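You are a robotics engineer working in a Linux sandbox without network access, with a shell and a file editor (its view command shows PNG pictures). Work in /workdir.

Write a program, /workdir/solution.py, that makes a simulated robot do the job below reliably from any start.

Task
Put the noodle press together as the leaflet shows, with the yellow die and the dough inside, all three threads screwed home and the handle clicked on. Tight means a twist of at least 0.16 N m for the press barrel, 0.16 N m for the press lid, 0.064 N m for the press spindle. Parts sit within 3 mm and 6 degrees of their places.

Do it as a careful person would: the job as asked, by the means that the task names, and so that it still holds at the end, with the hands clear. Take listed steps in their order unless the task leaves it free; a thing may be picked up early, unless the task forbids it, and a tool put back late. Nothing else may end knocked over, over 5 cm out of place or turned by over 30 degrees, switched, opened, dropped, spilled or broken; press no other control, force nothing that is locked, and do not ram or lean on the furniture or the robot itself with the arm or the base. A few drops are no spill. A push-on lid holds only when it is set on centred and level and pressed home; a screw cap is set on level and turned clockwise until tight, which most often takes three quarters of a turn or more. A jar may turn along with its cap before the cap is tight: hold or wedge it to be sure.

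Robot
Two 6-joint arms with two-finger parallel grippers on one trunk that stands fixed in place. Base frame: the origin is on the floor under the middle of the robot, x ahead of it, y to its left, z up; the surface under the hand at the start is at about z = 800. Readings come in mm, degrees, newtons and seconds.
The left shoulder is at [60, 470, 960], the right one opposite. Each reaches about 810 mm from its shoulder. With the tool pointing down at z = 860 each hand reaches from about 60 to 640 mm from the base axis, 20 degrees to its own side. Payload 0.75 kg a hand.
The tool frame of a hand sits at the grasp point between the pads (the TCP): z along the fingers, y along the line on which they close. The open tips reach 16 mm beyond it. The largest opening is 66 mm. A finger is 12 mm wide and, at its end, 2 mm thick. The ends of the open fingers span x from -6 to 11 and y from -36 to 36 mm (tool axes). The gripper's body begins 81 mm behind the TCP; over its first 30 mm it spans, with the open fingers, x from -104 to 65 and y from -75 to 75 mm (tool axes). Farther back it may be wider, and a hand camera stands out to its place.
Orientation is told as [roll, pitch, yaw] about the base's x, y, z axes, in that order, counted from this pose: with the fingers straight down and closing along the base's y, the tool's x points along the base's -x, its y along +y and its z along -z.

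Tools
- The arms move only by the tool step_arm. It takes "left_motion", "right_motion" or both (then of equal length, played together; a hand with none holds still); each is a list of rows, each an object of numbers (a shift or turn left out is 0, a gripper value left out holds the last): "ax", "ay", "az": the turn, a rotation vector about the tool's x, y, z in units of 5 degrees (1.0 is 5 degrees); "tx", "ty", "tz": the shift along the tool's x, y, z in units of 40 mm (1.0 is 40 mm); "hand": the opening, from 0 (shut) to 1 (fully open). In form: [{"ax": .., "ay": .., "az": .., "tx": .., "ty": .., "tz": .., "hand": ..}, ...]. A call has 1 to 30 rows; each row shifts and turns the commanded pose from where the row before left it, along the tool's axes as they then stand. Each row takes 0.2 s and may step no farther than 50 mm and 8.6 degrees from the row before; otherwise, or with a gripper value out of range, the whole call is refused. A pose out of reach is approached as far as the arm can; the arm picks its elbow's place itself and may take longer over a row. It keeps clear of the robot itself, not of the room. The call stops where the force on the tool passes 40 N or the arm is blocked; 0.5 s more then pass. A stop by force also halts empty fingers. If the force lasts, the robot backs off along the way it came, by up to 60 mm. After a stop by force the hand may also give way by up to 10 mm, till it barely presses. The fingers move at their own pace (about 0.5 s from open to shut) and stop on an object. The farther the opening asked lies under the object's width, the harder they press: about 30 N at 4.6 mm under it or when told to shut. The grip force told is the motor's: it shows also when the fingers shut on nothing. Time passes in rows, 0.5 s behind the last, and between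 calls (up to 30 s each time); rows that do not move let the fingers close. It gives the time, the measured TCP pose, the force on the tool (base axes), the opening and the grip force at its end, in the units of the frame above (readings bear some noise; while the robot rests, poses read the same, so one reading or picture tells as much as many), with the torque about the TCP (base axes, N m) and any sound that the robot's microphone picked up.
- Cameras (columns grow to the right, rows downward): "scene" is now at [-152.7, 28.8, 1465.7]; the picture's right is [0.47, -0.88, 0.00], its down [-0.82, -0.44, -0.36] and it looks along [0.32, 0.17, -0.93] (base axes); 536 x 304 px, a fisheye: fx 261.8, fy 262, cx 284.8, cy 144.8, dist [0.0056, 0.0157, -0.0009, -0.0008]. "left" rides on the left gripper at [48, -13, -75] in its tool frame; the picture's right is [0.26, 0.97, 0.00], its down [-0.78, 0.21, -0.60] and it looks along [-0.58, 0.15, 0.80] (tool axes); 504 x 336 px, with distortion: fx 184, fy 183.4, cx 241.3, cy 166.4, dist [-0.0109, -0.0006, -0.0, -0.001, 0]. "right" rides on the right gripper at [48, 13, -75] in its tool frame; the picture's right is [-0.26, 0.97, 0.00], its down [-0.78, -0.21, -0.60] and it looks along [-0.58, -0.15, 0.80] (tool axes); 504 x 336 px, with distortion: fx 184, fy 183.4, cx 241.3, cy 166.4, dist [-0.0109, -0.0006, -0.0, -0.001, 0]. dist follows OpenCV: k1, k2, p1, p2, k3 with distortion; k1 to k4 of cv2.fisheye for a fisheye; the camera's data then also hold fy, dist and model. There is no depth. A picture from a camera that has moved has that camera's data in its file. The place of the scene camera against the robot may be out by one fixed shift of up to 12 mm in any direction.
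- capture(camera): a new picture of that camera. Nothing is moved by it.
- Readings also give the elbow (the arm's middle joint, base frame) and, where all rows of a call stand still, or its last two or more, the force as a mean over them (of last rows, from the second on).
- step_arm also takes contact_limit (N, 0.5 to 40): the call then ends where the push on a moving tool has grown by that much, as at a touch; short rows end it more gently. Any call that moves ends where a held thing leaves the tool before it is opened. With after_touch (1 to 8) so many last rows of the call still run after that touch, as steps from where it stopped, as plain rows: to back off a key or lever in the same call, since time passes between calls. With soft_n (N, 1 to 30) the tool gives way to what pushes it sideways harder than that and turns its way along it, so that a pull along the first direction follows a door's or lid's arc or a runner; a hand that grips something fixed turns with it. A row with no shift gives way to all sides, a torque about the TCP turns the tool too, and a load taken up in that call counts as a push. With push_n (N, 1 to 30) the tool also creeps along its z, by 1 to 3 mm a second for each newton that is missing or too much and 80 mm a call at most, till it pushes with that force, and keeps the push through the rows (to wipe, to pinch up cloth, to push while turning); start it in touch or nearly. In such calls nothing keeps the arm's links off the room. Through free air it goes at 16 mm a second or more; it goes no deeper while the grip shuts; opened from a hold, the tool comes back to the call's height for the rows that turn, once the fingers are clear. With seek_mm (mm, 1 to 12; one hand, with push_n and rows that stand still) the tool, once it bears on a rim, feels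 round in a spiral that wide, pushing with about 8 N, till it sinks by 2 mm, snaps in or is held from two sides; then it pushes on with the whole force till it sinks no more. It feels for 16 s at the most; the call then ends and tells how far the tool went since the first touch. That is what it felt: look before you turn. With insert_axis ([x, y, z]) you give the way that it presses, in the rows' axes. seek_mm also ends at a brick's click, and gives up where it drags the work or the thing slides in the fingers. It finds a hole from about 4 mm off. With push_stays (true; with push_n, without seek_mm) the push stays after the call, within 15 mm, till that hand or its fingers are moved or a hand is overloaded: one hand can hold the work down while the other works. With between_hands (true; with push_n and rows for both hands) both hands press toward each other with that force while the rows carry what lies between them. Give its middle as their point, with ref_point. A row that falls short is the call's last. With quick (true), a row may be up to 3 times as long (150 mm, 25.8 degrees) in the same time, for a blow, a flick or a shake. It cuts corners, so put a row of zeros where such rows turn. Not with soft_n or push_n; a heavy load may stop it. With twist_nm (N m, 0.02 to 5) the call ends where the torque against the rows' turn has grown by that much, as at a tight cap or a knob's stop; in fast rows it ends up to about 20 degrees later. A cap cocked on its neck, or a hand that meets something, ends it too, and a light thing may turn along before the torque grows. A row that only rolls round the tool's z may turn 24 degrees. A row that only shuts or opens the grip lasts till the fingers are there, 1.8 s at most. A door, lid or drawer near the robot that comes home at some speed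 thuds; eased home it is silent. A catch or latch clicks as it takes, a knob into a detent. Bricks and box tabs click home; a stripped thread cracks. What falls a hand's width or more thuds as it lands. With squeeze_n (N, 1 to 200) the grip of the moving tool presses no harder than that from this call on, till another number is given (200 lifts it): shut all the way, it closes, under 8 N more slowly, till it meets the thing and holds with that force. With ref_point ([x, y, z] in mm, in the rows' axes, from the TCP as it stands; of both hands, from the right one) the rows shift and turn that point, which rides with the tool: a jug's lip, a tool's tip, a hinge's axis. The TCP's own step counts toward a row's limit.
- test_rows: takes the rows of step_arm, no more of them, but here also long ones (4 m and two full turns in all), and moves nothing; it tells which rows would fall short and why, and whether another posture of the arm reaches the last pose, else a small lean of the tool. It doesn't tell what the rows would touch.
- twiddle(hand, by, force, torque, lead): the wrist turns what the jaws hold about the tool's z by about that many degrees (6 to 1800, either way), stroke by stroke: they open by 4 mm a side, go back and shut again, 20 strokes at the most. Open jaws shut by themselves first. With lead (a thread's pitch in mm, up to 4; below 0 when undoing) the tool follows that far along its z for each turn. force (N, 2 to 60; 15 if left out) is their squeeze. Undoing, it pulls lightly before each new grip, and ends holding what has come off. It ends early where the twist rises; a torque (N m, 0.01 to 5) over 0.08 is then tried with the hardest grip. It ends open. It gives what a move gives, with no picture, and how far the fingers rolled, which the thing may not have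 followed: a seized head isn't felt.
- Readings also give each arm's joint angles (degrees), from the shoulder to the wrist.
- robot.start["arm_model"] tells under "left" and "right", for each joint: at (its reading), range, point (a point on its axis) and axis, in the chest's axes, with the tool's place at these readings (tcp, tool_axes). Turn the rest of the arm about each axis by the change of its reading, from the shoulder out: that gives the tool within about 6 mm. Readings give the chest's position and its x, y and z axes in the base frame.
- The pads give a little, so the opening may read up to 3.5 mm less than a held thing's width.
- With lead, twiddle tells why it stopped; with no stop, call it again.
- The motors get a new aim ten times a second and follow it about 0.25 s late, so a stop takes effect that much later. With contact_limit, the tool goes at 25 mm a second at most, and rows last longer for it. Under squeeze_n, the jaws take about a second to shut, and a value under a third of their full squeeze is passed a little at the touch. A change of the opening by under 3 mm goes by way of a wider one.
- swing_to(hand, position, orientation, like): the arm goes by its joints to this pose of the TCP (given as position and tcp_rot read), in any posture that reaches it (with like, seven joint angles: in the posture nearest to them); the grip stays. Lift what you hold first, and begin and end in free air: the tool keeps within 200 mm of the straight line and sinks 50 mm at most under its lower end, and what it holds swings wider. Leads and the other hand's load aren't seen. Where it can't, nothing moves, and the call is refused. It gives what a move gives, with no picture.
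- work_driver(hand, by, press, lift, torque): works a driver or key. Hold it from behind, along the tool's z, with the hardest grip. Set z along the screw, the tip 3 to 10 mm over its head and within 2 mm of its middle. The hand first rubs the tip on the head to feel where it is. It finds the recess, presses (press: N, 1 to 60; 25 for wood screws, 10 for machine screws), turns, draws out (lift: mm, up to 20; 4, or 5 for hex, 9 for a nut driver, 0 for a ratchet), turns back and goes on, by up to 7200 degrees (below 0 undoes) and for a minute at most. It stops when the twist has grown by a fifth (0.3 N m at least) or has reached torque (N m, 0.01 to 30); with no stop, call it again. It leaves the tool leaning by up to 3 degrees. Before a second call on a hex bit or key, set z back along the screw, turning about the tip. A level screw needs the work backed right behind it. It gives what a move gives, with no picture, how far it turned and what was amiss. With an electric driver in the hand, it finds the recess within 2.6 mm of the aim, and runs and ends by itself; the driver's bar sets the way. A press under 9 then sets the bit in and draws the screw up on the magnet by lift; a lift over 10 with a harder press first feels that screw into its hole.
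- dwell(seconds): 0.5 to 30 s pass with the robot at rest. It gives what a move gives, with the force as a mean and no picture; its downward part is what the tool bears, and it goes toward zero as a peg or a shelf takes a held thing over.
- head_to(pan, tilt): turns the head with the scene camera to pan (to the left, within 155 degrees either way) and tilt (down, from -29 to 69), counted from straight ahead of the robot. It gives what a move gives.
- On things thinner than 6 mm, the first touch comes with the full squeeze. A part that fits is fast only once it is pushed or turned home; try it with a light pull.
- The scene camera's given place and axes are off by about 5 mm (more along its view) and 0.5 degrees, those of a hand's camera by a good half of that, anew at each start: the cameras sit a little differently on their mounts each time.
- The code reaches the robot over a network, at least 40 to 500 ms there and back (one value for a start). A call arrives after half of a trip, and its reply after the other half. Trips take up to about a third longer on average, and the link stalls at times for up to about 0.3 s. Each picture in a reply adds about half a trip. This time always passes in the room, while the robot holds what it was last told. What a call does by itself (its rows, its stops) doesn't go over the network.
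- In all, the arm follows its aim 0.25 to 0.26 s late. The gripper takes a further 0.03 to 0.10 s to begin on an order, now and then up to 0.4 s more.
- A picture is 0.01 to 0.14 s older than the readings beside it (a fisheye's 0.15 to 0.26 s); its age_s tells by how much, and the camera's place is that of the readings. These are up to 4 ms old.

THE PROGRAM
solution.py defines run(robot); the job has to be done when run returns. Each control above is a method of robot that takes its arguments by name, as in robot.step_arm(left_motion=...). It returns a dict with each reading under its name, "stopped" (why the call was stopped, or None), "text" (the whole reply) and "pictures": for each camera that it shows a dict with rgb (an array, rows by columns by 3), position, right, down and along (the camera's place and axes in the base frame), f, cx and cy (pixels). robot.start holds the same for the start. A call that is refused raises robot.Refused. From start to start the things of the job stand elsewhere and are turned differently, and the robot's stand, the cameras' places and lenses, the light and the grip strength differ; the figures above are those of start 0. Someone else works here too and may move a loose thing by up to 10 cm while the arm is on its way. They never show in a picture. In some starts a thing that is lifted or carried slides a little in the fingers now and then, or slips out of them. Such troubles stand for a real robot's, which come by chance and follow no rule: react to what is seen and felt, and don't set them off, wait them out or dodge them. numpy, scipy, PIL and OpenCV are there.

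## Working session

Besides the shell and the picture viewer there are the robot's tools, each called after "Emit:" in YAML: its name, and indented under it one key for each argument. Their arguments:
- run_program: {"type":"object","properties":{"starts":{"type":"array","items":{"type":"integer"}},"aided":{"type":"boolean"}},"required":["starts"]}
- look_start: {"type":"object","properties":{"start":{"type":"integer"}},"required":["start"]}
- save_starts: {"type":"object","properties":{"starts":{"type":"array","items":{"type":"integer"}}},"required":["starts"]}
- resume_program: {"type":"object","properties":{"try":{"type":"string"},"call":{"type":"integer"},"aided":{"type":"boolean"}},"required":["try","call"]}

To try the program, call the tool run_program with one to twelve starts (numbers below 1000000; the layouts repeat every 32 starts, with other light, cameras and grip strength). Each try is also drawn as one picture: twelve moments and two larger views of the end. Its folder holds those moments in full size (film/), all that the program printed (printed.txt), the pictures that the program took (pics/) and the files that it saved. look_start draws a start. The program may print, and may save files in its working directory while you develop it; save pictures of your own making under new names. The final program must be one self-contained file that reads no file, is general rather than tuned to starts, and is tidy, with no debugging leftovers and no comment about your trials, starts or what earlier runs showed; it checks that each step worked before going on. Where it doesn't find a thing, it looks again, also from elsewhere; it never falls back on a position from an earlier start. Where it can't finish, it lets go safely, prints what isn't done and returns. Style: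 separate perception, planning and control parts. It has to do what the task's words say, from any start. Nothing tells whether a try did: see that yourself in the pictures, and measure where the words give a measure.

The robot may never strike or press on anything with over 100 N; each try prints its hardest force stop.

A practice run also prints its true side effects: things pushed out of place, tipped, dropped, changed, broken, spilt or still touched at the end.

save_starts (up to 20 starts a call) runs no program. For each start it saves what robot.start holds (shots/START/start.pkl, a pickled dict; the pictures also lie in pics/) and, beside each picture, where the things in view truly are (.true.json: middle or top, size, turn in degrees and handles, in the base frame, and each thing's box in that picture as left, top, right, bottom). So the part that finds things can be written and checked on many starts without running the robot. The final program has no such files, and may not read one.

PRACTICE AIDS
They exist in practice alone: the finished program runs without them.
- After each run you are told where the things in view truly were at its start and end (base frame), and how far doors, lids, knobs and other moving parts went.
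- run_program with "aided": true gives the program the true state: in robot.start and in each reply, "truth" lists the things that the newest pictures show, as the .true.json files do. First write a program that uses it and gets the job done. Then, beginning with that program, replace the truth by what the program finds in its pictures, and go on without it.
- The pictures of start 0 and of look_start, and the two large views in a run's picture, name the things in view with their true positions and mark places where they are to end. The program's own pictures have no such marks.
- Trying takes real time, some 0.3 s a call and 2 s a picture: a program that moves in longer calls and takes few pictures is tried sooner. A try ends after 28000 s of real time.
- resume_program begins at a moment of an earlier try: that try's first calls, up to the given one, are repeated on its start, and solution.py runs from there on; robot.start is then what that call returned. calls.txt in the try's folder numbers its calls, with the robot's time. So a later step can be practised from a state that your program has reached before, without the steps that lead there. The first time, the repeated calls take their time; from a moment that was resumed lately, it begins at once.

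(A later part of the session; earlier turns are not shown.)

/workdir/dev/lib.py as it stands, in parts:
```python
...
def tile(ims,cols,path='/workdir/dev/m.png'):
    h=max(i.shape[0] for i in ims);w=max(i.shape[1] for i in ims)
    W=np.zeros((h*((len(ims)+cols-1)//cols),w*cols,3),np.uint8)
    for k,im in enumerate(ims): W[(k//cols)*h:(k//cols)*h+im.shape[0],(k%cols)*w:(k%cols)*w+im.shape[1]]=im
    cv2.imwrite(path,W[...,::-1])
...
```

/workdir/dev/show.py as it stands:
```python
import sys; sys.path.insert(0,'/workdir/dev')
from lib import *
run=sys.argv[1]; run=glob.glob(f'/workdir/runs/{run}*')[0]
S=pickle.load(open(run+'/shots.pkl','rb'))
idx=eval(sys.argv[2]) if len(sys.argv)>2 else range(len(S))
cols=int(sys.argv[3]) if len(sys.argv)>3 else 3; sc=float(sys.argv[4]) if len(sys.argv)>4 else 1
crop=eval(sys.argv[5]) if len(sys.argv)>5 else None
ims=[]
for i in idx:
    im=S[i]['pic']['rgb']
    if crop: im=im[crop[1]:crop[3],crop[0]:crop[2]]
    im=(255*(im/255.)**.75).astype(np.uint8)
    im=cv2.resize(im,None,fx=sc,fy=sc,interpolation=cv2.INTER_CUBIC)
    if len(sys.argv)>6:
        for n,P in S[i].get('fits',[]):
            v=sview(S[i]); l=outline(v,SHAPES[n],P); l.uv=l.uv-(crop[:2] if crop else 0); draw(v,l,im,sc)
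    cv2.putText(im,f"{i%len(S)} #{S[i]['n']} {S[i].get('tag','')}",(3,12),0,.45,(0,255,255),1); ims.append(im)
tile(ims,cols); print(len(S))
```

Emit:
run_program:
  starts: [1,9,22,26]
  aided: true

```text
start 1: the program ran to its end; ended at 207 s after 106 calls; force stops 0; side effects: none; picture: runs/020_start1/film.png
truly, at the start (base frame, mm): noodle press stand middle [455.0, 198.0, 841.0], turned -88.0 degrees; yellow noodle die middle [460.0, 578.0, 808.0], turned -80.0 degrees; dough log middle [322.0, 280.0, 825.0], turned 102.0 degrees; press piston middle [335.0, 137.0, 812.0], turned -154.0 degrees; press barrel middle [586.0, -12.0, 850.0], turned 34.0 degrees; press lid middle [445.0, -212.0, 821.0], turned 68.0 degrees; press spindle middle [387.0, 67.0, 846.0], turned -150.0 degrees; press handle middle [311.0, -148.0, 816.0], turned 100.0 degrees; white draining board middle [425.0, -75.0, 820.0], turned -90.0 degrees; blue noodle die middle [380.0, 340.0, 818.0], turned -90.0 degrees; white draining board middle [425.0, 415.0, 805.0], turned -90.0 degrees; green noodle die middle [380.0, 490.0, 818.0], turned -90.0 degrees
truly, at the end (base frame, mm): noodle press stand middle [455.0, 198.0, 841.0], turned -88.0 degrees; yellow noodle die middle [460.0, 578.0, 808.0], turned -80.0 degrees; dough log middle [322.0, 280.0, 825.0], turned 102.0 degrees; press piston middle [335.0, 137.0, 812.0], turned -154.0 degrees; press barrel middle [586.0, -12.0, 850.0], turned 34.0 degrees; press lid middle [445.0, -212.0, 821.0], turned 68.0 degrees; press spindle middle [387.0, 67.0, 846.0], turned -150.0 degrees; press handle middle [311.0, -148.0, 816.0], turned 100.0 degrees; green noodle die middle [380.0, 490.0, 818.0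], turned -90.0 degrees; blue noodle die middle [380.0, 340.0, 818.0], turned -90.0 degrees; white draining board middle [425.0, 415.0, 805.0], turned -90.0 degrees
truly, parts that move: kettle switch turns from 0 (shut) to 14 (open) degrees: 0 at the start, 0 to 0 on the way, 0 at the end; kettle lid turns from 0 (shut) to 82 (open) degrees: -0 at the start, -0 to -0 on the way, -0 at the end; kitchen scale tare button slides from 0 (shut) to 2 (open) mm: -0 at the start, -0 to -0 on the way, -0 at the end; top drawer slides from 0 (shut) to 595 (open) mm: 0 at the start, 0 to 0 on the way, 0 at the end; second drawer slides from 0 (shut) to 595 (open) mm: 0 at the start, 0 to 0 on the way, 0 at the end

start 9: the program ran to its end; ended at 190 s after 105 calls; force stops 0; side effects: none; picture: runs/020_start9/film.png
truly, at the start (base frame, mm): noodle press stand middle [335.0, 120.0, 841.0], turned -90.0 degrees; yellow noodle die middle [216.0, 126.0, 808.0], turned 136.0 degrees; dough log middle [210.0, 257.0, 825.0], turned -31.0 degrees; press piston middle [374.0, 436.0, 822.0], turned -164.0 degrees; press barrel middle [380.0, -312.0, 825.0], turned -172.0 degrees; press lid middle [405.0, -160.0, 825.0], turned 171.0 degrees; press spindle middle [448.0, 47.0, 846.0], turned -133.0 degrees; press handle middle [252.0, -273.0, 812.0], turned -21.0 degrees; white draining board middle [329.0, -137.0, 820.0], turned -88.0 degrees; blue noodle die middle [284.0, 280.0, 818.0], turned -86.0 degrees; white draining board middle [324.0, 358.0, 805.0], turned -86.0 degrees; large folded baking paper sheet middle [532.0, 75.0, 800.0], its own corners [[453.0, -105.0, 800.0], [453.0, -105.0, 800.0], [452.0, 255.0, 800.0], [452.0, 255.0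, 800.0]], 52% lying open; green noodle die middle [274.0, 429.0, 818.0], turned -86.0 degrees
truly, at the end (base frame, mm): noodle press stand middle [335.0, 120.0, 841.0], turned -90.0 degrees; yellow noodle die middle [216.0, 126.0, 808.0], turned 136.0 degrees; dough log middle [210.0, 257.0, 825.0], turned -31.0 degrees; press piston middle [374.0, 436.0, 822.0], turned -164.0 degrees; press barrel middle [380.0, -312.0, 825.0], turned -172.0 degrees; press lid middle [405.0, -160.0, 825.0], turned 171.0 degrees; press spindle middle [448.0, 47.0, 846.0], turned -133.0 degrees; press handle middle [252.0, -273.0, 812.0], turned -21.0 degrees; green noodle die middle [274.0, 429.0, 818.0], turned -86.0 degrees; white draining board middle [324.0, 358.0, 805.0], turned -86.0 degrees; noodle press leaflet middle [540.0, 485.0, 933.0], turned -90.0 degrees; blue noodle die middle [284.0, 280.0, 818.0], turned -86.0 degrees
truly, parts that move: kettle switch turns from 0 (shut) to 14 (open) degrees: 0 at the start, 0 to 0 on the way, 0 at the end; kettle lid turns from 0 (shut) to 82 (open) degrees: -0 at the start, -0 to -0 on the way, -0 at the end; kitchen scale tare button slides from 0 (shut) to 2 (open) mm: -0 at the start, -0 to -0 on the way, -0 at the end; carton flap turns from 0 (shut) to 170 (open) degrees: 0 at the start, 0 to 0 on the way, 0 at the end

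start 22: the program ran to its end; ended at 257 s after 106 calls; force stops 0; side effects: none; picture: runs/020_start22/film.png
truly, at the start (base frame, mm): noodle press stand middle [340.0, 56.0, 841.0], turned -91.0 degrees; yellow noodle die middle [395.0, 197.0, 813.0], turned 10.0 degrees; dough log middle [391.0, 291.0, 835.0], turned -174.0 degrees; press piston middle [503.0, 59.0, 812.0], turned 137.0 degrees; press barrel middle [374.0, -114.0, 860.0], turned -156.0 degrees; press lid middle [389.0, -209.0, 825.0], turned 53.0 degrees; press spindle middle [539.0, 19.0, 811.0], turned 163.0 degrees; press handle middle [276.0, -261.0, 826.0], turned 51.0 degrees; white draining board middle [363.0, -190.0, 820.0], turned -89.0 degrees; blue noodle die middle [331.0, 249.0, 818.0], turned -90.0 degrees; white draining board middle [376.0, 324.0, 805.0], turned -90.0 degrees; green noodle die middle [331.0, 399.0, 818.0], turned -90.0 degrees; large folded baking paper sheet middle [583.0, 26.0, 800.0], its own corners [[505.0, -155.0, 800.0], [505.0, -155.0, 800.0], [500.0, 205.0, 800.0], [500.0, 205.0, 800.0]], 52% lying open; noodle press leaflet middle [590.0, 435.0, 933.0], turned -90.0 degrees
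truly, at the end (base frame, mm): noodle press stand middle [340.0, 56.0, 841.0], turned -91.0 degrees; yellow noodle die middle [395.0, 197.0, 813.0], turned 10.0 degrees; dough log middle [391.0, 291.0, 835.0], turned -174.0 degrees; press piston middle [503.0, 59.0, 812.0], turned 137.0 degrees; press barrel middle [374.0, -114.0, 860.0], turned -156.0 degrees; press lid middle [389.0, -209.0, 825.0], turned 53.0 degrees; press spindle middle [539.0, 19.0, 811.0], turned 163.0 degrees; press handle middle [276.0, -261.0, 826.0], turned 51.0 degrees; green noodle die middle [331.0, 399.0, 818.0], turned -90.0 degrees; white draining board middle [376.0, 324.0, 805.0], turned -90.0 degrees; blue noodle die middle [331.0, 249.0, 818.0], turned -90.0 degrees; noodle press leaflet middle [590.0, 435.0, 933.0], turned -90.0 degrees; white draining board middle [363.0, -190.0, 820.0], turned -89.0 degrees; dish cloth middle [149.0, 775.0, 811.0], its own corners [[96.0, 809.0, 801.0], [81.0, 741.0, 803.0], [176.0, 664.0, 803.0], [255.0, 872.0, 801.0]], 51% lying open
truly, parts that move: kettle switch turns from 0 (shut) to 14 (open) degrees: 0 at the start, 0 to 0 on the way, 0 at the end; kettle lid turns from 0 (shut) to 82 (open) degrees: -0 at the start, -0 to -0 on the way, -0 at the end; kitchen scale tare button slides from 0 (shut) to 2 (open) mm: -0 at the start, -0 to -0 on the way, -0 at the end; top drawer slides from 0 (shut) to 595 (open) mm: 0 at the start, 0 to 0 on the way, 0 at the end

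start 26: the program ran to its end; ended at 212 s after 106 calls; force stops 0; side effects: none; picture: runs/020_start26/film.png
truly, at the start (base frame, mm): noodle press stand middle [335.0, 120.0, 841.0], turned -90.0 degrees; yellow noodle die middle [237.0, 358.0, 818.0], turned 151.0 degrees; dough log middle [216.0, 146.0, 825.0], turned -152.0 degrees; press piston middle [473.0, 98.0, 812.0], turned 111.0 degrees; press barrel middle [508.0, 223.0, 850.0], turned -166.0 degrees; press lid middle [263.0, -49.0, 823.0], turned -136.0 degrees; press spindle middle [566.0, 121.0, 811.0], turned -23.0 degrees; press handle middle [252.0, -205.0, 826.0], turned -96.0 degrees; white draining board middle [341.0, -159.0, 820.0], turned -97.0 degrees; noodle press leaflet middle [533.0, 503.0, 933.0], turned -90.0 degrees; green noodle die middle [280.0, 440.0, 818.0], turned -90.0 degrees; white draining board middle [325.0, 365.0, 805.0], turned -90.0 degrees; blue noodle die middle [280.0, 290.0, 818.0], turned -90.0 degrees; large folded baking paper sheet middle [533.0, 75.0, 800.0], its own corners [[454.0, -105.0, 800.0], [454.0, -105.0, 800.0], [452.0, 255.0, 800.0], [452.0, 255.0, 800.0]], 52% lying open; kettle lid middle [751.0, 335.0, 1015.0], turned to -0.0 degrees (shut 0.0, open 82.0)
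truly, at the end (base frame, mm): noodle press stand middle [335.0, 120.0, 841.0], turned -90.0 degrees; yellow noodle die middle [237.0, 358.0, 818.0], turned 151.0 degrees; dough log middle [216.0, 146.0, 825.0], turned -152.0 degrees; press piston middle [473.0, 98.0, 812.0], turned 111.0 degrees; press barrel middle [508.0, 223.0, 850.0], turned -166.0 degrees; press lid middle [263.0, -49.0, 823.0], turned -136.0 degrees; press spindle middle [566.0, 121.0, 811.0], turned -23.0 degrees; press handle middle [252.0, -205.0, 826.0], turned -96.0 degrees; green noodle die middle [280.0, 440.0, 818.0], turned -90.0 degrees; white draining board middle [325.0, 365.0, 805.0], turned -90.0 degrees; blue noodle die middle [280.0, 290.0, 818.0], turned -90.0 degrees; noodle press leaflet middle [533.0, 503.0, 933.0], turned -90.0 degrees
truly, parts that move: kettle lid turns from 0 (shut) to 82 (open) degrees: -0 at the start, -0 to -0 on the way, -0 at the end; kettle switch turns from 0 (shut) to 14 (open) degrees: 0 at the start, 0 to 0 on the way, 0 at the end; kitchen scale tare button slides from 0 (shut) to 2 (open) mm: -0 at the start, -0 to -0 on the way, -0 at the end; carton flap turns from 0 (shut) to 170 (open) degrees: 0 at the start, 0 to 0 on the way, 0 at the end
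```

```bash
cd /workdir; ls runs | tail -5
```

```text
019_start13
020_start1
020_start22
020_start26
020_start9
```

```bash
cd /workdir; grep -h 'NO \|swing\|Refus' runs/020_*/log.txt | cut -c1-200; grep -h '^stand\|^mount\|^ *\[' runs/020_start22/log.txt | cut -c1-200; grep -h '^route' runs/020_start22/log.txt | cut -c1-100 | sort -k3 -n | tail -4; python3 - <<'E'
import sys; sys.path.insert(0,'/workdir/dev')
from lib import *
ims=[]
for s in (1,9,22,26):
    S=pickle.load(open(f'runs/020_start{s}/shots.pkl','rb'))
    x=[x for x in S if x.get('tag')=='head'][0]
    ims.append(cv2.resize((255*(x['pic']['rgb'][60:250,120:440]/255.)**.7).astype(np.uint8),None,fx=2.4,fy=2.4,interpolation=cv2.INTER_CUBIC))
tile(ims,2)
E
```

```text
mount [-1.47 -2.97 -2.    0.16 -0.   -0.15]
mount [ 0.77 -0.03 -2.02  0.01  0.02  0.16]
stand 0.77 1.0 True pre [-17.33 -12.68 -17.57  -3.95   2.02  -2.61] post [-0.01  0.03 -0.04 -0.07 -0.04 -0.02]
stand 0.79 0.97 True pre [-0.84  4.98  3.42  1.32  0.29  0.65] post [-0.08 -0.02 -0.04  0.67 -0.13  0.1 ]
stand 0.79 0.77 True pre [-0.36  2.67 -0.13 -0.09 -0.08  0.01] post [-0.11  0.39 -0.14 -0.25 -0.01 -0.01]
stand 0.77 0.78 True pre [ 0.92  0.12 -0.77 -0.57 -0.17  0.25] post [ 0.45  0.09 -0.6  -0.32 -0.23  0.23]
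stand 0.82 0.87 True pre [-0.69 -0.67 -0.37  0.1  -0.23 -0.09] post [-0.29 -0.29 -0.04  0.09 -0.17 -0.12]
stand 0.77 0.9 True pre [ 0.09 -0.43  1.54  0.44 -0.61  0.07] post [-0.12 -0.19  0.38  0.37 -0.34  0.11]
stand 0.83 0.81 True pre [ 0.03  0.2   0.64 -0.54 -0.35  0.07] post [-0.07  0.15  0.43 -0.46 -0.3   0.08]
[  0.88  -0.21  -1.18   0.34  -2.84  -0.89   0.01   0.31  -1.64  -2.65  -1.83   0.06   0.29  -0.     0.     0.     0.     0.     0.     0.     0.1    0.33   0.77  -0.03
 [0.88 0.29 0.55 0.06 0.14 0.34 0.03 0.14 0.46 0.41 0.35 0.1  0.17 0.17 1.5  1.5  1.5  3.   3.   3.   0.08 0.2  0.58 0.59 0.67 0.27 0.26 0.17 6.44 4.35 0.92]
stand 0.77 0.98 True pre [  3.21 -14.63 -16.86  -3.83  -1.35   0.11] post [-0.01  0.02 -0.01 -0.06 -0.01  0.02]
stand 0.79 0.94 True pre [ 1.02  2.08  1.19 -0.18  0.6   0.16] post [ 0.22  0.16 -0.12 -0.13  0.42  0.23]
stand 0.81 0.84 True pre [-0.79  0.93 -0.56  0.1   0.97 -0.3 ] post [-0.32 -0.06 -0.85 -0.12  0.64 -0.21]
stand 0.79 0.75 True pre [-1.06  0.49 -1.5  -1.09  0.22 -0.17] post [-0.49  0.1  -0.78 -0.82  0.4  -0.08]
stand 0.83 0.92 True pre [ 1.03  0.27  0.64 -0.02  0.91 -0.08] post [ 0.58  0.23  0.24  0.05  0.73 -0.09]
stand 0.81 0.99 True pre [ 0.27 -0.15  0.57  0.23  0.09  0.01] post [ 0.22 -0.17  0.39  0.2   0.08  0.02]
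[  0.1   -0.21  -1.17   0.34  -2.85  -0.87   0.01   0.31  -1.65  -2.66  -1.83   0.06   0.3    0.     0.12   0.07  -0.97  -1.58  -1.64  -1.3    0.02   0.26   0.84  -0.2
 [0.1  0.29 0.55 0.06 0.14 0.29 0.03 0.14 0.46 0.41 0.35 0.1  0.17 0.17 0.08 0.32 0.65 0.07 0.15 0.27 0.03 0.15 0.46 0.4  0.4  0.11 0.15 0.15 0.89 0.62 0.18]
route 1 0.27 True [-0.05  0.31  0.23  0.13 -0.15 -0.08]
route 1 0.27 True [-0.38  0.34 -0.52  0.61  0.03 -0.11]
route 1 0.3 True [ 0.3   0.36  0.62 -0.12 -0.71  0.33]
route 3 0.44 True [ 0.16  0.08  0.38 -0.17 -0.42  0.26]
```

View /workdir/dev/m.png

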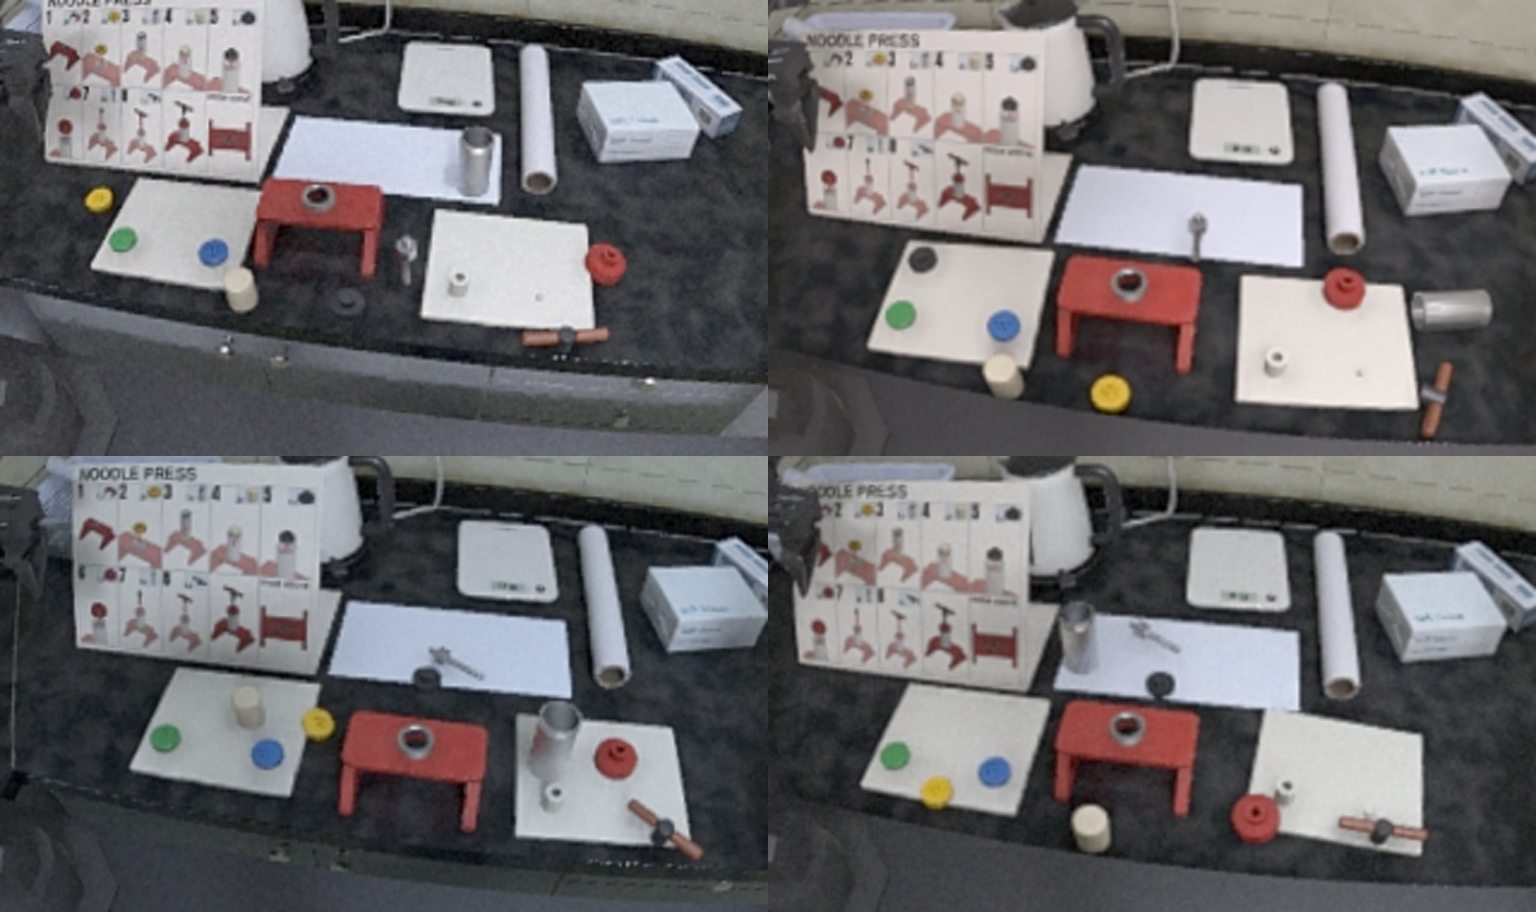

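```bash
cd /workdir; python3 - <<'E'
import sys; sys.path.insert(0,'/workdir/dev')
from lib import *
S=pickle.load(open('runs/020_start1/shots.pkl','rb')); print([(i,x.get('tag')) for i,x in enumerate(S)])
E
python3 dev/show.py 020_start1 '[3,15,16,18,19,20,21,28,30,31,33,34]' 3 1
```

```text
[(0, None), (1, None), (2, None), (3, 'park'), (4, 'park'), (5, 'head'), (6, 'head'), (7, 'head'), (8, 'stand'), (9, 'stand'), (10, 'stand'), (11, 'stand'), (12, 'stand'), (13, 'stand'), (14, 'stand'), (15, 'arc'), (16, 'arc'), (17, 'arc'), (18, 'arc'), (19, 'arc'), (20, 'over'), (21, 'over'), (22, 'stand'), (23, 'stand'), (24, 'stand'), (25, 'stand'), (26, 'stand'), (27, 'stand'), (28, 'arc'), (29, 'arc'), (30, 'arc'), (31, 'arc'), (32, 'arc'), (33, 'over'), (34, 'over'), (35, 'near die'), (36, 'near die'), (37, 'near dough'), (38, 'near dough'), (39, 'near piston'), (40, 'near piston'), (41, 'near spindle'), (42, 'near spindle'), (43, 'near barrel'), (44, 'near barrel'), (45, 'near lid'), (46, 'near lid'), (47, 'near handle'), (48, 'near handle')]
49
```

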